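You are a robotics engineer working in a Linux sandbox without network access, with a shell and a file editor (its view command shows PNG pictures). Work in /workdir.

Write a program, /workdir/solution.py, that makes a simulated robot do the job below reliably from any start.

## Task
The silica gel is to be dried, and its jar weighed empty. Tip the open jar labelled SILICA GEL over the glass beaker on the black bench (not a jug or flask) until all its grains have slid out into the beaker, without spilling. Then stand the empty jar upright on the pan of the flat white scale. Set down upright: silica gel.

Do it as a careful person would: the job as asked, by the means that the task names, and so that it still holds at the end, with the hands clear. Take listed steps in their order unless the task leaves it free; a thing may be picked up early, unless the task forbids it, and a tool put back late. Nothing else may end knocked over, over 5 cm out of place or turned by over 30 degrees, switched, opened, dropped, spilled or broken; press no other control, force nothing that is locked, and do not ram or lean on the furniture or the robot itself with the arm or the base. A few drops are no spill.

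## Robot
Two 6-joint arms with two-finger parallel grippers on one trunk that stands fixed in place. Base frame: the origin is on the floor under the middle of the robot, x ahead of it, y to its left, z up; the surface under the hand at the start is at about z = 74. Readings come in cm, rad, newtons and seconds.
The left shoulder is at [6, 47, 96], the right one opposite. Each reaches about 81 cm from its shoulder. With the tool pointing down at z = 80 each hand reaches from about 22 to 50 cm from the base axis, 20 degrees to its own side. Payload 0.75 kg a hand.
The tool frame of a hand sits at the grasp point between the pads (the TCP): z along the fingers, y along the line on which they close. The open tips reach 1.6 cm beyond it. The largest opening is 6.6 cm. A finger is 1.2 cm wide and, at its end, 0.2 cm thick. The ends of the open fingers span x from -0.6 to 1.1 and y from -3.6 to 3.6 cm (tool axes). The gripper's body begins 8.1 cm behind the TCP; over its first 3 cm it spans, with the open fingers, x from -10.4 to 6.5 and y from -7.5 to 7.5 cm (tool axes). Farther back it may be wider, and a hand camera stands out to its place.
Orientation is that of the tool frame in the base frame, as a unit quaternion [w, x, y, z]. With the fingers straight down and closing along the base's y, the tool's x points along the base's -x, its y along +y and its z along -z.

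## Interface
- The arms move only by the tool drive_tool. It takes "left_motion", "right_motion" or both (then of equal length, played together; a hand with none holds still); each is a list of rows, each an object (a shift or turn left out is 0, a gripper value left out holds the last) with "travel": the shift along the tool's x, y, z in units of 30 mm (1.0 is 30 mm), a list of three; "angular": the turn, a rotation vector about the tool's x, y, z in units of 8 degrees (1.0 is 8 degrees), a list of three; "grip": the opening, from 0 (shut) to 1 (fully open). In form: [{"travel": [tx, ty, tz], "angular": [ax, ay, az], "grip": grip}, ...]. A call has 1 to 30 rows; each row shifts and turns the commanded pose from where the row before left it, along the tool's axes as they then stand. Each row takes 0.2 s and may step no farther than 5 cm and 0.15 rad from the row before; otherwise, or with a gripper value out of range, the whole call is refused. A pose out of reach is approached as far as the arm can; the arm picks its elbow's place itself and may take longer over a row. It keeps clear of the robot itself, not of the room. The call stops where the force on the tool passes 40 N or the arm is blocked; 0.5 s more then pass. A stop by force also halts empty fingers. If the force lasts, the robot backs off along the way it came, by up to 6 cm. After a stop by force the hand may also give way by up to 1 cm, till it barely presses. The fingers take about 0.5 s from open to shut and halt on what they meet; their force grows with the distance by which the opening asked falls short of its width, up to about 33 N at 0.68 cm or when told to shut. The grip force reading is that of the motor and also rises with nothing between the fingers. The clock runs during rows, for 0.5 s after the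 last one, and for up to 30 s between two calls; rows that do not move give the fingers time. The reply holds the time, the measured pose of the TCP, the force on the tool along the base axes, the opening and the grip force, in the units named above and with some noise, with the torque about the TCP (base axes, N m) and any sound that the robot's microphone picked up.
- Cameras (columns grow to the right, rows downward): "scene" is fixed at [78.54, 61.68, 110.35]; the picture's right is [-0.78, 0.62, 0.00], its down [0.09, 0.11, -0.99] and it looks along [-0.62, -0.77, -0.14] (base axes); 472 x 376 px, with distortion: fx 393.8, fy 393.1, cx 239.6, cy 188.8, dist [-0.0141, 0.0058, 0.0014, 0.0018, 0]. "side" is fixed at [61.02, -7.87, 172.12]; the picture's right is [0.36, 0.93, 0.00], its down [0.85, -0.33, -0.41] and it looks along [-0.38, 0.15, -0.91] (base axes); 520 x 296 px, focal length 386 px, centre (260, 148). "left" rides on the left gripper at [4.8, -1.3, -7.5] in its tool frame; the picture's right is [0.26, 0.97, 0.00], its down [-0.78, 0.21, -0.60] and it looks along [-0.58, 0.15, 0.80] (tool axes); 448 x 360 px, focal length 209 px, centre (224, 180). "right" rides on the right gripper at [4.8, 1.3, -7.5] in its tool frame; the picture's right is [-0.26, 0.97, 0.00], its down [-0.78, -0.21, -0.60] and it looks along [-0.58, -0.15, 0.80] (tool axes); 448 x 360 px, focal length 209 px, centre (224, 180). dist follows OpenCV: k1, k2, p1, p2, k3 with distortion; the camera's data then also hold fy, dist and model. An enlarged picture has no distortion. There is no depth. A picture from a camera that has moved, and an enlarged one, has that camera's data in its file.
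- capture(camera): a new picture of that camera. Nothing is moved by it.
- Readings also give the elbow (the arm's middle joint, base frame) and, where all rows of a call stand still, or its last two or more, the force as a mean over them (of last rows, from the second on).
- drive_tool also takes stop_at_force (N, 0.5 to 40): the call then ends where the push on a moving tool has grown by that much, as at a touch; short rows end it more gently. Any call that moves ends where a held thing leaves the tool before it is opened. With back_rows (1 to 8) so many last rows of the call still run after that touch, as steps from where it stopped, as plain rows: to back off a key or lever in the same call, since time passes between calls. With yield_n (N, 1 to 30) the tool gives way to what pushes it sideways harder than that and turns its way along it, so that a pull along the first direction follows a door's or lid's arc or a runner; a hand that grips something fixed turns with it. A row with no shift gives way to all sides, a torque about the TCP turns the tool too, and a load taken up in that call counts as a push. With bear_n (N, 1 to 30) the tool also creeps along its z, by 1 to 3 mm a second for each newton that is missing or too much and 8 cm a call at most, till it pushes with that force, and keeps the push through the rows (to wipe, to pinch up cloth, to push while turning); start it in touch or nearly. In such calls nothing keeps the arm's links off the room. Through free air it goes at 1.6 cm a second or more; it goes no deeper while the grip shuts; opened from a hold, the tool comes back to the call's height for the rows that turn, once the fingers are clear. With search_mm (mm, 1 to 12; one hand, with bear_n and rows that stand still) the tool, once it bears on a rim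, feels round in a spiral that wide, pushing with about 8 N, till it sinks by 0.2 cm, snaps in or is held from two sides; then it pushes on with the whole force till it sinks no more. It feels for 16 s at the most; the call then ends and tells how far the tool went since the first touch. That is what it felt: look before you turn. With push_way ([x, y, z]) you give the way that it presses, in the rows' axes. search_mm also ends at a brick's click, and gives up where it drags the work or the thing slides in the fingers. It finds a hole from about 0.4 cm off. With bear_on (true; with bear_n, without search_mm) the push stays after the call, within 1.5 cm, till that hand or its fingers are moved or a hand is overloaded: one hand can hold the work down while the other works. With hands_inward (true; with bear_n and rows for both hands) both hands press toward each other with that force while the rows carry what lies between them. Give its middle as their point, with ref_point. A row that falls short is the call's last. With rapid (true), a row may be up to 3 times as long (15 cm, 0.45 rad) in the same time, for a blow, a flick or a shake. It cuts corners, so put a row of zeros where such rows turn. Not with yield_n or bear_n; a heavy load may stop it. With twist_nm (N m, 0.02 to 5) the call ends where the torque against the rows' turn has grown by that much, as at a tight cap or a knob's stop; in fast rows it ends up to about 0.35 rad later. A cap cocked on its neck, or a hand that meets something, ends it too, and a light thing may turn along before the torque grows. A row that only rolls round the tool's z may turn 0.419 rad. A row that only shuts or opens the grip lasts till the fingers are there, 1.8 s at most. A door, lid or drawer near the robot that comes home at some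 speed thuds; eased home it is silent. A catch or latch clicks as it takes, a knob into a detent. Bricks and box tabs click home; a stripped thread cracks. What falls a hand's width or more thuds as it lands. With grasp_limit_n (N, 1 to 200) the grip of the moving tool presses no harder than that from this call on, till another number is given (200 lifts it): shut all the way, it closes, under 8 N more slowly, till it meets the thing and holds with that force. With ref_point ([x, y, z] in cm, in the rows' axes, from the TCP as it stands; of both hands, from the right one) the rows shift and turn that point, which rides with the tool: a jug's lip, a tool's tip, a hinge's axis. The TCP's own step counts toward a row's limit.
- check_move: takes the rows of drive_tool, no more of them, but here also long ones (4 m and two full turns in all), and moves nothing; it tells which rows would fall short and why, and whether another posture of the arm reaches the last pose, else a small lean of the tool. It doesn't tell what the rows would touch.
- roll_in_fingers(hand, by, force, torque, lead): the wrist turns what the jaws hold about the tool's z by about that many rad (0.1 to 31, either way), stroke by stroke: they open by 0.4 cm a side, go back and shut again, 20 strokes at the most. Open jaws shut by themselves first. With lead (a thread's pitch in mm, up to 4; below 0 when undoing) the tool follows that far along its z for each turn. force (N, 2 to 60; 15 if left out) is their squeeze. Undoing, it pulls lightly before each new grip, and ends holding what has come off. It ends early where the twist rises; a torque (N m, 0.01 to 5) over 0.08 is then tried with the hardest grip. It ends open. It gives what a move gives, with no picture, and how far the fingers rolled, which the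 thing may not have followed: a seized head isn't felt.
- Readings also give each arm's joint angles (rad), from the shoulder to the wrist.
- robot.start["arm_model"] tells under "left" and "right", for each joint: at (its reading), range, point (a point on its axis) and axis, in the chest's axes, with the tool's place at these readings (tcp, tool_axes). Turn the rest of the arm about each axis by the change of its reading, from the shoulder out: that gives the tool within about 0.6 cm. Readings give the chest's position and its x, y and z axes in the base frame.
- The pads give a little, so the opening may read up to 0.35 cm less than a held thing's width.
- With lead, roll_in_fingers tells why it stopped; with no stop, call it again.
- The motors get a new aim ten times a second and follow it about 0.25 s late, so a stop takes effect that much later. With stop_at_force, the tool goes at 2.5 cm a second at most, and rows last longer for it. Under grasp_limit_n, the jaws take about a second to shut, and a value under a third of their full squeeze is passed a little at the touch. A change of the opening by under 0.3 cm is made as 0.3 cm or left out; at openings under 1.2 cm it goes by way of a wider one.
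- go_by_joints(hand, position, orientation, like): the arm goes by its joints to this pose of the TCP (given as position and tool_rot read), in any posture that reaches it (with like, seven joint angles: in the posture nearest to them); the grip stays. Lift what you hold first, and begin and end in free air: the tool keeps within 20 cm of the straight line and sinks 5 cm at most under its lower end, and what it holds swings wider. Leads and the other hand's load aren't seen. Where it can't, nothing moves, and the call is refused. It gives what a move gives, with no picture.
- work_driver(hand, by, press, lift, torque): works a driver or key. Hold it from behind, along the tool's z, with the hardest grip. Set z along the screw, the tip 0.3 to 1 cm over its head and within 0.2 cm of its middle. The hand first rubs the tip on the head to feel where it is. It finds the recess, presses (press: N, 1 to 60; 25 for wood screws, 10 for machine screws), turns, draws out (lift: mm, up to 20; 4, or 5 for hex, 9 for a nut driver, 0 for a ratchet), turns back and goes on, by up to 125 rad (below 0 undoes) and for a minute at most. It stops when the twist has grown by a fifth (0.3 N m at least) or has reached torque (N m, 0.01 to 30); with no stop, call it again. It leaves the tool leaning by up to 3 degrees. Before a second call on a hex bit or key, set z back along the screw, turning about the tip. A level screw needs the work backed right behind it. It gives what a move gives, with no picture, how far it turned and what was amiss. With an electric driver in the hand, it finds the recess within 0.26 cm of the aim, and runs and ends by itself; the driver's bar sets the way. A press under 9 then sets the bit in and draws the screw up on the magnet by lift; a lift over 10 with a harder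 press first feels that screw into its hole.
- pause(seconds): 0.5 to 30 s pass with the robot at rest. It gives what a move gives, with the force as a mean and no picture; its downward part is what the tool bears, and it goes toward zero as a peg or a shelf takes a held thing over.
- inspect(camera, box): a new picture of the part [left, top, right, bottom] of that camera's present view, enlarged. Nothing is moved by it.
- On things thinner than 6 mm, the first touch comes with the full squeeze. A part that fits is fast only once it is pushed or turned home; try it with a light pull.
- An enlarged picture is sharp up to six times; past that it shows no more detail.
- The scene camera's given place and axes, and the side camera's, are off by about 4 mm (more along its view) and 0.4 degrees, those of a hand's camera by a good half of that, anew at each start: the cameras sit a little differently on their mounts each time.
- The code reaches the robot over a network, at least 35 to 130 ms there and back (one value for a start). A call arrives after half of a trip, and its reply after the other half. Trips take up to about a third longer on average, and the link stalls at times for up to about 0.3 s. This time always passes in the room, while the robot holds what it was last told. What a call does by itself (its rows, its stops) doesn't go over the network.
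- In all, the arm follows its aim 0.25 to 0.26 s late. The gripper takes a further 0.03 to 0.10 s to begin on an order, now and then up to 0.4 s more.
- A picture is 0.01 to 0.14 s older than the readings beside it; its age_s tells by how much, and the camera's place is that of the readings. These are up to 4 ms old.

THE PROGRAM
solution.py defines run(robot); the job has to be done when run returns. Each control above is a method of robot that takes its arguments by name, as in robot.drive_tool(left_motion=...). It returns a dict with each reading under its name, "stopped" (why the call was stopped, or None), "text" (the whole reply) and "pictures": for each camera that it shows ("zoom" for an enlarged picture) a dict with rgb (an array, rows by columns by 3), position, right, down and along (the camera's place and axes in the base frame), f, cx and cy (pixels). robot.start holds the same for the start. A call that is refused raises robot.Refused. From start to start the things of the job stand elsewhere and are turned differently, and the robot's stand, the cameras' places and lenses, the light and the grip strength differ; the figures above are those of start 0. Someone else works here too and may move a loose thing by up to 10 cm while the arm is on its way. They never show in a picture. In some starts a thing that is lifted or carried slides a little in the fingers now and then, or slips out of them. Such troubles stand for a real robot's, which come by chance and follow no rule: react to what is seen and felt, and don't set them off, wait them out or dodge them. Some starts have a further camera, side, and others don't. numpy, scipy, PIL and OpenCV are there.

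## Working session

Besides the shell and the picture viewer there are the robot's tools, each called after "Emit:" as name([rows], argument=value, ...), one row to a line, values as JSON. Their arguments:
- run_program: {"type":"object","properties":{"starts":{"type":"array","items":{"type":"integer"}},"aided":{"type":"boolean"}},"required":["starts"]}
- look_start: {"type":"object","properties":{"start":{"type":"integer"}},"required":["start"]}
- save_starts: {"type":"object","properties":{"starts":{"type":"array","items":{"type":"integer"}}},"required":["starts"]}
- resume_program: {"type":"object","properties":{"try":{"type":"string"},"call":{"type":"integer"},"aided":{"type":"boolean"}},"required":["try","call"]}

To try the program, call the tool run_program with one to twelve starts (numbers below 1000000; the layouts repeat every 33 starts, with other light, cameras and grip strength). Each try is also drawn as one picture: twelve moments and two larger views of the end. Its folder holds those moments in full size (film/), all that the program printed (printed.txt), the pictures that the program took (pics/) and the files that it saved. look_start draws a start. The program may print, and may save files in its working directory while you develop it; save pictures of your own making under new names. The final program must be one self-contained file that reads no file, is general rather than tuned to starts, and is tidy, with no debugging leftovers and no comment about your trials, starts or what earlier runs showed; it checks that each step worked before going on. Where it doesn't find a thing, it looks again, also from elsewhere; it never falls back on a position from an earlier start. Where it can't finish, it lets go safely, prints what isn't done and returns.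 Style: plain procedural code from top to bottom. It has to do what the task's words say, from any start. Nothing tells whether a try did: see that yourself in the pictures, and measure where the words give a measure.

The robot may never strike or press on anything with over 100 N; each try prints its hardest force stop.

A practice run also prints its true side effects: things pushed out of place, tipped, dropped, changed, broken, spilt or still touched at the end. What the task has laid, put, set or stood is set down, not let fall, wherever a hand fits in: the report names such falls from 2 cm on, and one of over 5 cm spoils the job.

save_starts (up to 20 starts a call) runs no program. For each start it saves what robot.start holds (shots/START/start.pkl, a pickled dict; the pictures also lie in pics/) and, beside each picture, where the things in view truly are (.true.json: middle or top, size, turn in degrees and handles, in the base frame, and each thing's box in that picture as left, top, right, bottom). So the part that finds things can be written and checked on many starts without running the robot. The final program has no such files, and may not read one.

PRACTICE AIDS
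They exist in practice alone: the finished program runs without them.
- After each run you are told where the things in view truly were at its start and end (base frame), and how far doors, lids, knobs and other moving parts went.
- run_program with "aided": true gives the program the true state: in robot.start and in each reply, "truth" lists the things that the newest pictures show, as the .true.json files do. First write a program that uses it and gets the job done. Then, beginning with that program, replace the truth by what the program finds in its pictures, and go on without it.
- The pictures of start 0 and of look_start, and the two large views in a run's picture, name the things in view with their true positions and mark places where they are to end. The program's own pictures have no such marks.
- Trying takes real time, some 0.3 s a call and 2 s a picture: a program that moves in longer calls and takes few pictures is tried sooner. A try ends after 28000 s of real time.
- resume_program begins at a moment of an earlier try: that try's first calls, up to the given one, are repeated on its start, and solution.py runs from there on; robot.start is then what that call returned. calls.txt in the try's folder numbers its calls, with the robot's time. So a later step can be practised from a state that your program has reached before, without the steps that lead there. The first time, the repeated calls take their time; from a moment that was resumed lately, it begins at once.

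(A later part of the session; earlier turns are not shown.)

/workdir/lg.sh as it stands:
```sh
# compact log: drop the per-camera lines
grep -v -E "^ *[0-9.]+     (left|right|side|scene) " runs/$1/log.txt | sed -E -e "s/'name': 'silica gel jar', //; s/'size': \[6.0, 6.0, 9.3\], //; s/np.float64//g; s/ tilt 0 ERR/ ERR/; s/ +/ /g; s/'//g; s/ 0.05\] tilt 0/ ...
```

Emit:
run_program(starts=[177240,159126,163650,172713,145571,136549,150091,31], aided=true)

```text
start 177240: the program ran to its end; ended at 118 s after 168 calls; force stops 0; side effects: none; picture: runs/029_start177240/film.png
truly, at the start (base frame, cm): silica gel jar middle [44.7, 0.4, 78.6], turned -102.0 degrees; lab beaker middle [45.3, 19.8, 78.7], turned 159.0 degrees; bench scale pan top [32.3, -17.0, 75.8], turned -90.0 degrees; bench scale middle [30.5, -17.0, 74.9], turned -90.0 degrees; bench scale tare button middle [21.9, -22.5, 75.9], slid to -0.0 (shut 0.0, open 0.2); lab thermometer middle [21.0, 30.0, 74.5], turned -90.0 degrees; soapy water tray middle [47.8, -20.0, 76.1], turned -90.0 degrees; marker pen middle [55.5, 22.5, 74.9], turned -82.0 degrees; slit foam collar middle [66.5, -18.7, 90.7]; foam pad middle [66.2, -18.4, 88.2]
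truly, at the end (base frame, cm): silica gel jar middle [32.4, -16.8, 80.4], turned -135.0 degrees; lab beaker middle [45.3, 19.8, 78.7], turned 159.0 degrees; bench scale pan top [32.3, -17.0, 75.8], turned -90.0 degrees; front organiser lid middle [59.7, 47.7, 89.6], turned to -0.0 degrees (shut 0.0, open 100.0); measuring jug middle [54.0, -45.0, 81.2], turned -70.0 degrees; bench scale tare button middle [21.9, -22.5, 75.9], slid to -0.0 (shut 0.0, open 0.2); lid middle [49.0, 56.0, 82.9], turned -90.0 degrees; lab thermometer middle [21.0, 30.0, 74.5], turned -90.0 degrees; bench scale middle [30.5, -17.0, 74.9], turned -90.0 degrees; water jug middle [28.5, -64.5, 84.5], turned -140.0 degrees; soapy water tray middle [47.8, -20.0, 76.1], turned -90.0 degrees; second organiser lid middle [65.4, 47.7, 89.6], turned to -0.0 degrees (shut 0.0, open 100.0); slit foam collar middle [66.5, -18.7, 90.7]; silica sand jar middle [49.0, 56.0, 78.6], turned -90.0 degrees; foam pad middle [66.2, -18.4, 88.2]; ultrasonic cleaner lid middle [66.2, -19.6, 86.7], turned to -0.0 degrees (shut 0.0, open 100.0)
truly, parts that move: bench scale tare button slides from 0 (shut) to 2 (open) mm: -0 at the start, -0 to -0 on the way, -0 at the end; front organiser lid turns from 0 (shut) to 100 (open) degrees: -0 at the start, -0 to -0 on the way, -0 at the end; second organiser lid turns from 0 (shut) to 100 (open) degrees: -0 at the start, -0 to -0 on the way, -0 at the end; ultrasonic cleaner lid turns from 0 (shut) to 100 (open) degrees: -0 at the start, -0 to -0 on the way, -0 at the end; third organiser lid turns from 0 (shut) to 100 (open) degrees: -0 at the start, -0 to -0 on the way, -0 at the end; ultrasonic cleaner start key slides from 0 (shut) to 2 (open) mm: -0 at the start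, -0 to -0 on the way, -0 at the end; spare valve knob turns from 0 (shut) to 180 (open) degrees: -0 at the start, -0 to -0 on the way, -0 at the end; rear organiser lid turns from 0 (shut) to 100 (open) degrees: -0 at the start, -0 to -0 on the way, -0 at the end
SCENARIO {}
Done: the gel is poured and the jar stands on the scale.

start 159126: the program ran to its end; ended at 126 s after 169 calls; force stops 0; side effects: none; picture: runs/029_start159126/film.png
truly, at the start (base frame, cm): silica gel jar middle [48.4, 5.0, 78.6], turned 153.0 degrees; lab beaker middle [44.8, 18.5, 78.7], turned 144.0 degrees; bench scale pan top [32.3, -17.0, 75.8], turned -90.0 degrees; bench scale middle [30.5, -17.0, 74.9], turned -90.0 degrees; bench scale tare button middle [21.9, -22.5, 75.9], slid to -0.0 (shut 0.0, open 0.2); lab thermometer middle [21.0, 30.0, 74.5], turned -90.0 degrees; soapy water tray middle [47.8, -20.0, 76.1], turned -90.0 degrees; slit foam collar middle [66.5, -18.6, 90.7]
truly, at the end (base frame, cm): silica gel jar middle [31.4, -17.2, 80.4], turned 73.0 degrees; lab beaker middle [44.8, 18.5, 78.7], turned 144.0 degrees; bench scale pan top [32.3, -17.0, 75.8], turned -90.0 degrees; measuring jug middle [54.0, -45.0, 81.2], turned -70.0 degrees; front organiser lid middle [59.7, 47.7, 89.6], turned to -0.0 degrees (shut 0.0, open 100.0); bench scale tare button middle [21.9, -22.5, 75.9], slid to -0.0 (shut 0.0, open 0.2); lab thermometer middle [21.0, 30.0, 74.5], turned -90.0 degrees; bench scale middle [30.5, -17.0, 74.9], turned -90.0 degrees; lid middle [49.0, 56.0, 82.9], turned -90.0 degrees; water jug middle [28.5, -64.5, 84.5], turned -140.0 degrees; soapy water tray middle [47.8, -20.0, 76.1], turned -90.0 degrees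; slit foam collar middle [66.5, -18.6, 90.7]; second organiser lid middle [65.4, 47.7, 89.6], turned to -0.0 degrees (shut 0.0, open 100.0); foam pad middle [66.2, -18.4, 88.2]; silica sand jar middle [49.0, 56.0, 78.6], turned -90.0 degrees; ultrasonic cleaner lid middle [66.2, -19.6, 86.7], turned to -0.0 degrees (shut 0.0, open 100.0)
truly, parts that move: bench scale tare button slides from 0 (shut) to 2 (open) mm: -0 at the start, -0 to -0 on the way, -0 at the end; front organiser lid turns from 0 (shut) to 100 (open) degrees: -0 at the start, -0 to -0 on the way, -0 at the end; second organiser lid turns from 0 (shut) to 100 (open) degrees: -0 at the start, -0 to -0 on the way, -0 at the end; ultrasonic cleaner lid turns from 0 (shut) to 100 (open) degrees: -0 at the start, -0 to -0 on the way, -0 at the end; ultrasonic cleaner start key slides from 0 (shut) to 2 (open) mm: -0 at the start, -0 to -0 on the way, -0 at the end; spare valve knob turns from 0 (shut) to 180 (open) degrees: -0 at the start, -0 to -0 on the way, -0 at the end; third organiser lid turns from 0 (shut) to 100 (open) degrees: -0 at the start, -0 to -0 on the way, -0 at the end; rear organiser lid turns from 0 (shut) to 100 (open) degrees: -0 at the start, -0 to -0 on the way, -0 at the end
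SCENARIO {}
Done: the gel is poured and the jar stands on the scale.

start 163650: the program ran to its end; ended at 177 s after 247 calls; force stops 0; side effects: none; picture: runs/029_start163650/film.png
truly, at the start (base frame, cm): silica gel jar middle [53.6, -0.5, 78.6], turned -36.0 degrees; lab beaker middle [50.6, 24.2, 78.7], turned -55.0 degrees; bench scale pan top [37.3, -17.0, 75.8], turned -90.0 degrees; bench scale tare button middle [26.9, -22.5, 75.9], slid to -0.0 (shut 0.0, open 0.2); bench scale middle [35.5, -17.0, 74.9], turned -90.0 degrees; lab thermometer middle [26.0, 30.0, 74.5], turned -90.0 degrees
truly, at the end (base frame, cm): silica gel jar middle [37.8, -16.9, 80.4], turned -52.0 degrees; lab beaker middle [50.6, 24.2, 78.7], turned -55.0 degrees; bench scale pan top [37.3, -17.0, 75.8], turned -90.0 degrees; bench scale tare button middle [26.9, -22.5, 75.9], slid to -0.0 (shut 0.0, open 0.2); lab thermometer middle [26.0, 30.0, 74.5], turned -90.0 degrees; bench scale middle [35.5, -17.0, 74.9], turned -90.0 degrees; front organiser lid middle [64.7, 47.7, 89.6], turned to -0.0 degrees (shut 0.0, open 100.0); water jug middle [33.5, -64.5, 84.5], turned -140.0 degrees; measuring jug middle [59.0, -45.0, 81.2], turned -70.0 degrees; lid middle [54.0, 56.0, 82.9], turned -90.0 degrees; soapy water tray middle [52.8, -20.0, 76.1], turned -90.0 degrees; silica sand jar middle [54.0, 56.0, 78.6], turned -90.0 degrees; second organiser lid middle [70.4, 47.7, 89.6], turned to -0.0 degrees (shut 0.0, open 100.0)
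truly, parts that move: bench scale tare button slides from 0 (shut) to 2 (open) mm: -0 at the start, -0 to -0 on the way, -0 at the end; front organiser lid turns from 0 (shut) to 100 (open) degrees: -0 at the start, -0 to -0 on the way, -0 at the end; second organiser lid turns from 0 (shut) to 100 (open) degrees: -0 at the start, -0 to -0 on the way, -0 at the end; third organiser lid turns from 0 (shut) to 100 (open) degrees: -0 at the start, -0 to -0 on the way, -0 at the end; rear organiser lid turns from 0 (shut) to 100 (open) degrees: -0 at the start, -0 to -0 on the way, -0 at the end; ultrasonic cleaner start key slides from 0 (shut) to 2 (open) mm: -0 at the start, -0 to -0 on the way, -0 at the end; ultrasonic cleaner lid turns from 0 (shut) to 100 (open) degrees: -0 at the start, -0 to -0 on the way, -0 at the end; spare valve knob turns from 0 (shut) to 180 (open) degrees: -0 at the start, -0 to -0 on the way, -0 at the end
SCENARIO {}
The jar sits badly in the fingers and is put back.
Done: the gel is poured and the jar stands on the scale.

start 172713: the program ran to its end; ended at 148 s after 214 calls; force stops 0; side effects: gel jar tipped; picture: runs/029_start172713/film.png
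truly, at the start (base frame, cm): silica gel jar middle [49.8, 4.2, 78.6], turned 6.0 degrees; lab beaker middle [43.1, 17.4, 78.7], turned -149.0 degrees; bench scale pan top [32.3, -17.0, 75.8], turned -90.0 degrees; bench scale middle [30.5, -17.0, 74.9], turned -90.0 degrees; bench scale tare button middle [21.9, -22.5, 75.9], slid to -0.0 (shut 0.0, open 0.2); lab thermometer middle [21.0, 30.0, 74.5], turned -90.0 degrees; soapy water tray middle [47.8, -20.0, 76.1], turned -90.0 degrees; marker pen middle [55.5, 22.5, 74.9], turned -82.0 degrees; slit foam collar middle [66.5, -18.7, 90.7]; foam pad middle [66.2, -18.4, 88.2]
truly, at the end (base frame, cm): silica gel jar middle [44.9, 7.6, 77.0], turned -71.0 degrees; lab beaker middle [43.1, 17.4, 78.7], turned -149.0 degrees; bench scale pan top [32.3, -17.0, 75.8], turned -90.0 degrees; front organiser lid middle [59.7, 47.7, 89.6], turned to -0.0 degrees (shut 0.0, open 100.0); measuring jug middle [54.0, -45.0, 81.2], turned -70.0 degrees; bench scale tare button middle [21.9, -22.5, 75.9], slid to -0.0 (shut 0.0, open 0.2); lab thermometer middle [21.0, 30.0, 74.5], turned -90.0 degrees; lid middle [49.0, 56.0, 82.9], turned -90.0 degrees; bench scale middle [30.5, -17.0, 74.9], turned -90.0 degrees; soapy water tray middle [47.8, -20.0, 76.1], turned -90.0 degrees; second organiser lid middle [65.4, 47.7, 89.6], turned to -0.0 degrees (shut 0.0, open 100.0); slit foam collar middle [66.5, -18.7, 90.7]; silica sand jar middle [49.0, 56.0, 78.6], turned -90.0 degrees; foam pad middle [66.2, -18.4, 88.2]; ultrasonic cleaner lid middle [66.2, -19.6, 86.7], turned to -0.0 degrees (shut 0.0, open 100.0); marker pen middle [55.5, 22.5, 74.9], turned -82.0 degrees
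truly, parts that move: bench scale tare button slides from 0 (shut) to 2 (open) mm: -0 at the start, -0 to -0 on the way, -0 at the end; front organiser lid turns from 0 (shut) to 100 (open) degrees: -0 at the start, -0 to -0 on the way, -0 at the end; second organiser lid turns from 0 (shut) to 100 (open) degrees: -0 at the start, -0 to -0 on the way, -0 at the end; ultrasonic cleaner lid turns from 0 (shut) to 100 (open) degrees: -0 at the start, -0 to -0 on the way, -0 at the end; spare valve knob turns from 0 (shut) to 180 (open) degrees: -0 at the start, -0 to -0 on the way, -0 at the end; ultrasonic cleaner start key slides from 0 (shut) to 2 (open) mm: -0 at the start, -0 to -0 on the way, -0 at the end
SCENARIO {'topple': ('lay', (-4, 2, 50))}
The jar has fallen over.
Not done, as no hand gets at the jar. The gel is not poured; the jar is not on the scale.

start 145571: the program ran to its end; ended at 134 s after 186 calls; force stops 0; side effects: gel jar tipped; picture: runs/029_start145571/film.png
truly, at the start (base frame, cm): silica gel jar middle [43.2, -8.2, 78.6], turned 121.0 degrees; lab beaker middle [45.7, 2.5, 78.7], turned -157.0 degrees; bench scale pan top [32.3, -22.0, 75.8], turned -90.0 degrees; bench scale middle [30.5, -22.0, 74.9], turned -90.0 degrees; bench scale tare button middle [21.9, -27.5, 75.9], slid to -0.0 (shut 0.0, open 0.2); soapy water tray middle [47.8, -25.0, 76.1], turned -90.0 degrees; lab thermometer middle [21.0, 25.0, 74.5], turned -90.0 degrees; slit foam collar middle [66.5, -23.7, 90.7]; foam pad middle [66.2, -23.4, 88.2]; ultrasonic cleaner lid middle [66.2, -24.6, 86.7], turned to -0.0 degrees (shut 0.0, open 100.0); ultrasonic cleaner start key middle [65.4, -14.3, 81.5], slid to -0.0 (shut 0.0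, open 0.2); marker pen middle [55.5, 17.5, 74.9], turned -82.0 degrees
truly, at the end (base frame, cm): silica gel jar middle [40.5, -4.8, 77.0], turned -59.0 degrees; lab beaker middle [45.7, 2.5, 78.7], turned -157.0 degrees; bench scale pan top [32.3, -22.0, 75.8], turned -90.0 degrees; front organiser lid middle [59.7, 42.7, 89.6], turned to -0.0 degrees (shut 0.0, open 100.0); lid middle [49.0, 51.0, 82.9], turned -90.0 degrees; bench scale tare button middle [21.9, -27.5, 75.9], slid to -0.0 (shut 0.0, open 0.2); bench scale middle [30.5, -22.0, 74.9], turned -90.0 degrees; measuring jug middle [54.0, -50.0, 81.2], turned -70.0 degrees; lab thermometer middle [21.0, 25.0, 74.5], turned -90.0 degrees; soapy water tray middle [47.8, -25.0, 76.1], turned -90.0 degrees; second organiser lid middle [65.4, 42.7, 89.6], turned to -0.0 degrees (shut 0.0, open 100.0); slit foam collar middle [66.5, -23.7, 90.7]; silica sand jar middle [49.0, 51.0, 78.6], turned -90.0 degrees; foam pad middle [66.2, -23.4, 88.2]; ultrasonic cleaner lid middle [66.2, -24.6, 86.7], turned to -0.0 degrees (shut 0.0, open 100.0); water jug middle [28.5, -69.5, 84.5], turned -140.0 degrees
truly, parts that move: bench scale tare button slides from 0 (shut) to 2 (open) mm: -0 at the start, -0 to -0 on the way, -0 at the end; ultrasonic cleaner lid turns from 0 (shut) to 100 (open) degrees: -0 at the start, -0 to -0 on the way, -0 at the end; ultrasonic cleaner start key slides from 0 (shut) to 2 (open) mm: -0 at the start, -0 to -0 on the way, -0 at the end; front organiser lid turns from 0 (shut) to 100 (open) degrees: -0 at the start, -0 to -0 on the way, -0 at the end; second organiser lid turns from 0 (shut) to 100 (open) degrees: -0 at the start, -0 to -0 on the way, -0 at the end; third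 organiser lid turns from 0 (shut) to 100 (open) degrees: -0 at the start, -0 to -0 on the way, -0 at the end
SCENARIO {'topple': ('lay', (-3, 3, -40)), 'hide': ['side']}
The jar has fallen over.
Not done, as no hand gets at the jar. The gel is not poured; the jar is not on the scale.

start 136549: the program ran to its end; ended at 243 s after 315 calls; force stops 0; side effects: none; picture: runs/029_start136549/film.png
truly, at the start (base frame, cm): silica gel jar middle [49.2, -9.1, 78.6], turned 158.0 degrees; lab beaker middle [43.7, 2.2, 78.7], turned 93.0 degrees; bench scale pan top [32.3, -22.0, 75.8], turned -90.0 degrees; bench scale middle [30.5, -22.0, 74.9], turned -90.0 degrees; bench scale tare button middle [21.9, -27.5, 75.9], slid to -0.0 (shut 0.0, open 0.2); lab thermometer middle [21.0, 25.0, 74.5], turned -90.0 degrees; soapy water tray middle [47.8, -25.0, 76.1], turned -90.0 degrees; marker pen middle [55.5, 17.5, 74.9], turned -82.0 degrees; slit foam collar middle [66.5, -23.7, 90.7]
truly, at the end (base frame, cm): silica gel jar middle [32.9, -21.4, 80.4], turned -156.0 degrees; lab beaker middle [43.7, 2.2, 78.7], turned 93.0 degrees; bench scale pan top [32.3, -22.0, 75.8], turned -90.0 degrees; front organiser lid middle [59.7, 42.7, 89.6], turned to -0.0 degrees (shut 0.0, open 100.0); lid middle [49.0, 51.0, 82.9], turned -90.0 degrees; bench scale tare button middle [21.9, -27.5, 75.9], slid to -0.0 (shut 0.0, open 0.2); bench scale middle [30.5, -22.0, 74.9], turned -90.0 degrees; measuring jug middle [54.0, -50.0, 81.2], turned -70.0 degrees; lab thermometer middle [21.0, 25.0, 74.5], turned -90.0 degrees; soapy water tray middle [47.8, -25.0, 76.1], turned -90.0 degrees; second organiser lid middle [65.4, 42.7, 89.6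], turned to -0.0 degrees (shut 0.0, open 100.0); silica sand jar middle [49.0, 51.0, 78.6], turned -90.0 degrees; slit foam collar middle [66.5, -23.7, 90.7]; foam pad middle [66.2, -23.4, 88.2]; ultrasonic cleaner lid middle [66.2, -24.6, 86.7], turned to -0.0 degrees (shut 0.0, open 100.0); water jug middle [28.5, -69.5, 84.5], turned -140.0 degrees
truly, parts that move: bench scale tare button slides from 0 (shut) to 2 (open) mm: -0 at the start, -0 to -0 on the way, -0 at the end; front organiser lid turns from 0 (shut) to 100 (open) degrees: -0 at the start, -0 to -0 on the way, -0 at the end; second organiser lid turns from 0 (shut) to 100 (open) degrees: -0 at the start, -0 to -0 on the way, -0 at the end; third organiser lid turns from 0 (shut) to 100 (open) degrees: -0 at the start, -0 to -0 on the way, -0 at the end; ultrasonic cleaner lid turns from 0 (shut) to 100 (open) degrees: -0 at the start, -0 to -0 on the way, -0 at the end; ultrasonic cleaner start key slides from 0 (shut) to 2 (open) mm: -0 at the start, -0 to -0 on the way, -0 at the end; spare valve knob turns from 0 (shut) to 180 (open) degrees: -0 at the start, -0 to -0 on the way, -0 at the end
SCENARIO {'topple': ('lay', (-5, 0, 20)), 'hide': ['side']}
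The jar has fallen over.
Done: the gel is poured and the jar stands on the scale.

start 150091: the program ran to its end; ended at 266 s after 370 calls; force stops 0; side effects: none; picture: runs/029_start150091/film.png
truly, at the start (base frame, cm): silica gel jar middle [52.2, -8.3, 78.6], turned 87.0 degrees; lab beaker middle [48.9, 28.4, 78.7], turned 3.0 degrees; bench scale pan top [37.3, -17.0, 75.8], turned -90.0 degrees; bench scale tare button middle [26.9, -22.5, 75.9], slid to -0.0 (shut 0.0, open 0.2); lab thermometer middle [26.0, 30.0, 74.5], turned -90.0 degrees; bench scale middle [35.5, -17.0, 74.9], turned -90.0 degrees; soapy water tray middle [52.8, -20.0, 76.1], turned -90.0 degrees; marker pen middle [60.5, 22.5, 74.9], turned -82.0 degrees
truly, at the end (base frame, cm): silica gel jar middle [37.0, -16.9, 80.4], turned 79.0 degrees; lab beaker middle [48.9, 28.4, 78.7], turned 3.0 degrees; bench scale pan top [37.3, -17.0, 75.8], turned -90.0 degrees; bench scale tare button middle [26.9, -22.5, 75.9], slid to -0.0 (shut 0.0, open 0.2); lab thermometer middle [26.0, 30.0, 74.5], turned -90.0 degrees; bench scale middle [35.5, -17.0, 74.9], turned -90.0 degrees; water jug middle [33.5, -64.5, 84.5], turned -140.0 degrees; measuring jug middle [59.0, -45.0, 81.2], turned -70.0 degrees; front organiser lid middle [64.7, 47.7, 89.6], turned to -0.0 degrees (shut 0.0, open 100.0); lid middle [54.0, 56.0, 82.9], turned -90.0 degrees; soapy water tray middle [52.8, -20.0, 76.1], turned -90.0 degrees; silica sand jar middle [54.0, 56.0, 78.6], turned -90.0 degrees
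truly, parts that move: bench scale tare button slides from 0 (shut) to 2 (open) mm: -0 at the start, -0 to -0 on the way, -0 at the end; front organiser lid turns from 0 (shut) to 100 (open) degrees: -0 at the start, -0 to -0 on the way, -0 at the end; second organiser lid turns from 0 (shut) to 100 (open) degrees: -0 at the start, -0 to -0 on the way, -0 at the end; third organiser lid turns from 0 (shut) to 100 (open) degrees: -0 at the start, -0 to -0 on the way, -0 at the end; rear organiser lid turns from 0 (shut) to 100 (open) degrees: -0 at the start, -0 to -0 on the way, -0 at the end; ultrasonic cleaner start key slides from 0 (shut) to 2 (open) mm: -0 at the start, -0 to -0 on the way, -0 at the end; ultrasonic cleaner lid turns from 0 (shut) to 100 (open) degrees: -0 at the start, -0 to -0 on the way, -0 at the end; spare valve knob turns from 0 (shut) to 180 (open) degrees: -0 at the start, -0 to -0 on the way, -0 at the end
SCENARIO {}
The jar sits badly in the fingers and is put back.
The jar sits badly in the fingers and is put back.
Done: the gel is poured and the jar stands on the scale.

start 31: the program ran to its end; ended at 388 s after 526 calls; force stops 0; side effects: none; picture: runs/029_start31/film.png
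truly, at the start (base frame, cm): silica gel jar middle [44.2, -0.2, 78.6], turned 96.0 degrees; lab beaker middle [46.8, 8.8, 78.7], turned 175.0 degrees; bench scale pan top [32.3, -17.0, 75.8], turned -90.0 degrees; bench scale middle [30.5, -17.0, 74.9], turned -90.0 degrees; bench scale tare button middle [21.9, -22.5, 75.9], slid to -0.0 (shut 0.0, open 0.2); soapy water tray middle [47.8, -20.0, 76.1], turned -90.0 degrees; slit foam collar middle [66.5, -18.7, 90.7]; lab thermometer middle [21.0, 30.0, 74.5], turned -90.0 degrees; foam pad middle [66.2, -18.4, 88.2]; ultrasonic cleaner lid middle [66.2, -19.6, 86.7], turned to -0.0 degrees (shut 0.0, open 100.0); ultrasonic cleaner start key middle [65.4, -9.3, 81.5], slid to -0.0 (shut 0.0, open 0.2)
truly, at the end (base frame, cm): silica gel jar middle [32.8, -16.3, 80.4], turned 169.0 degrees; lab beaker middle [47.1, 9.0, 78.7], turned 176.0 degrees; bench scale pan top [32.3, -17.0, 75.8], turned -90.0 degrees; front organiser lid middle [59.7, 47.7, 89.6], turned to -0.0 degrees (shut 0.0, open 100.0); measuring jug middle [54.0, -45.0, 81.2], turned -70.0 degrees; bench scale tare button middle [21.9, -22.5, 75.9], slid to -0.0 (shut 0.0, open 0.2); lab thermometer middle [21.0, 30.0, 74.5], turned -90.0 degrees; lid middle [49.0, 56.0, 82.9], turned -90.0 degrees; bench scale middle [30.5, -17.0, 74.9], turned -90.0 degrees; soapy water tray middle [47.8, -20.0, 76.1], turned -90.0 degrees; water jug middle [28.5, -64.5, 84.5], turned -140.0 degrees; second organiser lid middle [65.4, 47.7, 89.6], turned to -0.0 degrees (shut 0.0, open 100.0); slit foam collar middle [66.5, -18.7, 90.7]; silica sand jar middle [49.0, 56.0, 78.6], turned -90.0 degrees; foam pad middle [66.2, -18.4, 88.2]; ultrasonic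 cleaner lid middle [66.2, -19.6, 86.7], turned to -0.0 degrees (shut 0.0, open 100.0)
truly, parts that move: bench scale tare button slides from 0 (shut) to 2 (open) mm: -0 at the start, -0 to -0 on the way, -0 at the end; ultrasonic cleaner lid turns from 0 (shut) to 100 (open) degrees: -0 at the start, -0 to -0 on the way, -0 at the end; ultrasonic cleaner start key slides from 0 (shut) to 2 (open) mm: -0 at the start, -0 to -0 on the way, -0 at the end; front organiser lid turns from 0 (shut) to 100 (open) degrees: -0 at the start, -0 to -0 on the way, -0 at the end; second organiser lid turns from 0 (shut) to 100 (open) degrees: -0 at the start, -0 to -0 on the way, -0 at the end; spare valve knob turns from 0 (shut) to 180 (open) degrees: -0 at the start, -0 to -0 on the way, -0 at the end
SCENARIO {'topple': ('lay', (-4, 4, 0))}
The jar has fallen over.
The jar has slipped out of the fingers.
The jar sits badly in the fingers and is put back.
Done: the gel is poured and the jar stands on the scale.
```

```bash
cd /workdir; ls; wc -l src/*; sh lg.sh 029_start172713 | tail -40
```

```text
anchor.py
base.py
build.sh
cal.pkl
clean_v26.py
core.py
cs.py
dl.py
ed.py
endshow.py
ev.pkl
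evplan.py
evring.py
evshow.py
exp1.py
exp2.py
final.sh
fitcal.py
kin.py
lg.sh
lib.py
log.txt
lsstarts.py
mont.py
pairs.pkl
pics
runs
sfm.pkl
sfm.py
shots
solution.py
src
src_v14
src_v23
src_v26
start0
t.py
t10.py
t11.py
t2.py
t3.py
t4.py
t5.py
t6.py
t7.py
t8.py
t9.py
v
zm.py
  166 src/a_head.py
  103 src/b_motion.py
   87 src/c_camera.py
  188 src/d_vision.py
   60 src/dev_note.py
  105 src/e_bench.py
  218 src/f_track.py
  503 src/g_job.py
   27 src/x_collect.py
 1457 total
 69.1 = fallen 3.34 [38.31 6.95 77. ] tilt 90 ERR [-6.59 -0.65 0. ] tilt 90
 69.1 heading 16.42
 69.1 = fallen 3.22 [38.46 6.67 77. ] tilt 90 ERR [-6.44 -0.93 0. ] tilt 90
 69.1 heading 17.62
 69.1 = fallen 3.28 [38.32 6.85 77. ] tilt 90 ERR [-6.58 -0.75 0. ] tilt 90
 69.1 heading 16.88
 69.1 = fallen 3.13 [38.55 6.41 77. ] tilt 90 ERR [-6.35 -1.19 0. ] tilt 90
 69.1 heading 21.66
 69.1 = fallen 3.26 [38.27 6.52 77. ] tilt 90 ERR [-6.63 -1.08 0. ] tilt 90
 69.1 heading 21.44
 69.1 = fallen 2.45 [38.37 5.96 77. ] tilt 90 ERR [-6.53 -1.64 0. ] tilt 90
 69.1 heading 21.31
 69.1 = fallen 2.45 [38.4 5.46 77. ] tilt 90 ERR [-6.5 -2.14 0. ] tilt 90
 69.1 heading 22.31
 69.1 = fallen 3.23 [38.41 6.09 77. ] tilt 90 ERR [-6.49 -1.51 0. ] tilt 90
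 69.1 heading 144.0
 69.1 = fallen 0.0 [44.62 4.62 77. ] tilt 90 ERR [-0.28 -2.98 0. ] tilt 90
 69.1 heading 197.71
 69.1 = fallen 2.84 [44.14 8.19 77. ] tilt 90 ERR [-0.76 0.59 0. ] tilt 90
 69.1 heading 196.48
 69.1 = fallen 2.73 [44.35 7.53 77. ] tilt 90 ERR [-0.55 -0.07 0. ] tilt 90
 69.1 heading 196.25
 69.1 = fallen 2.75 [44.36 7.57 77. ] tilt 90 ERR [-0.54 -0.03 0. ] tilt 90
 69.1 heading 196.45
 69.1 = fallen 2.73 [44.47 7.3 77. ] tilt 90 ERR [-0.43 -0.3 0. ] tilt 90
 69.1 heading 200.72
 69.1 = fallen 3.75 [43.94 9.06 77. ] tilt 90 ERR [-0.96 1.46 0. ] tilt 90
 69.1 heading 200.77
 69.1 = fallen 1.79 [43.97 8.12 77. ] tilt 90 ERR [-0.93 0.52 0. ] tilt 90
 69.1 heading 201.57
 69.1 = fallen 3.76 [44.03 8.76 77. ] tilt 90 ERR [-0.87 1.16 0. ] tilt 90
 69.1 heading 201.4
 69.1 = fallen 3.77 [44.17 8.45 77. ] tilt 90 ERR [-0.73 0.85 0. ] tilt 90
 69.1 heading 252.0
 69.1 = fallen 0.0 [37.05 -3.34 77. ] tilt 90 ERR [ -7.85 -10.94 0. ] tilt 90
 69.1 heading 348.18
 69.1 = fallen 0.62 [38.88 5.95 77. ] tilt 90 ERR [-6.02 -1.65 0. ] tilt 90
 69.1 = beaker 3.11 [42.42 17.52 78.75] ERR [-0.68 0.12]
 69.1 scale [ 30. -16.5] 0.0 0.72 true [30.5, -17.0, 74.9]
 69.1 offsets [-0.01 -0. -0.43 -1.85 3.06 1.11 0.07 0.7 0.61 3.63 0.05 2.86]
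```

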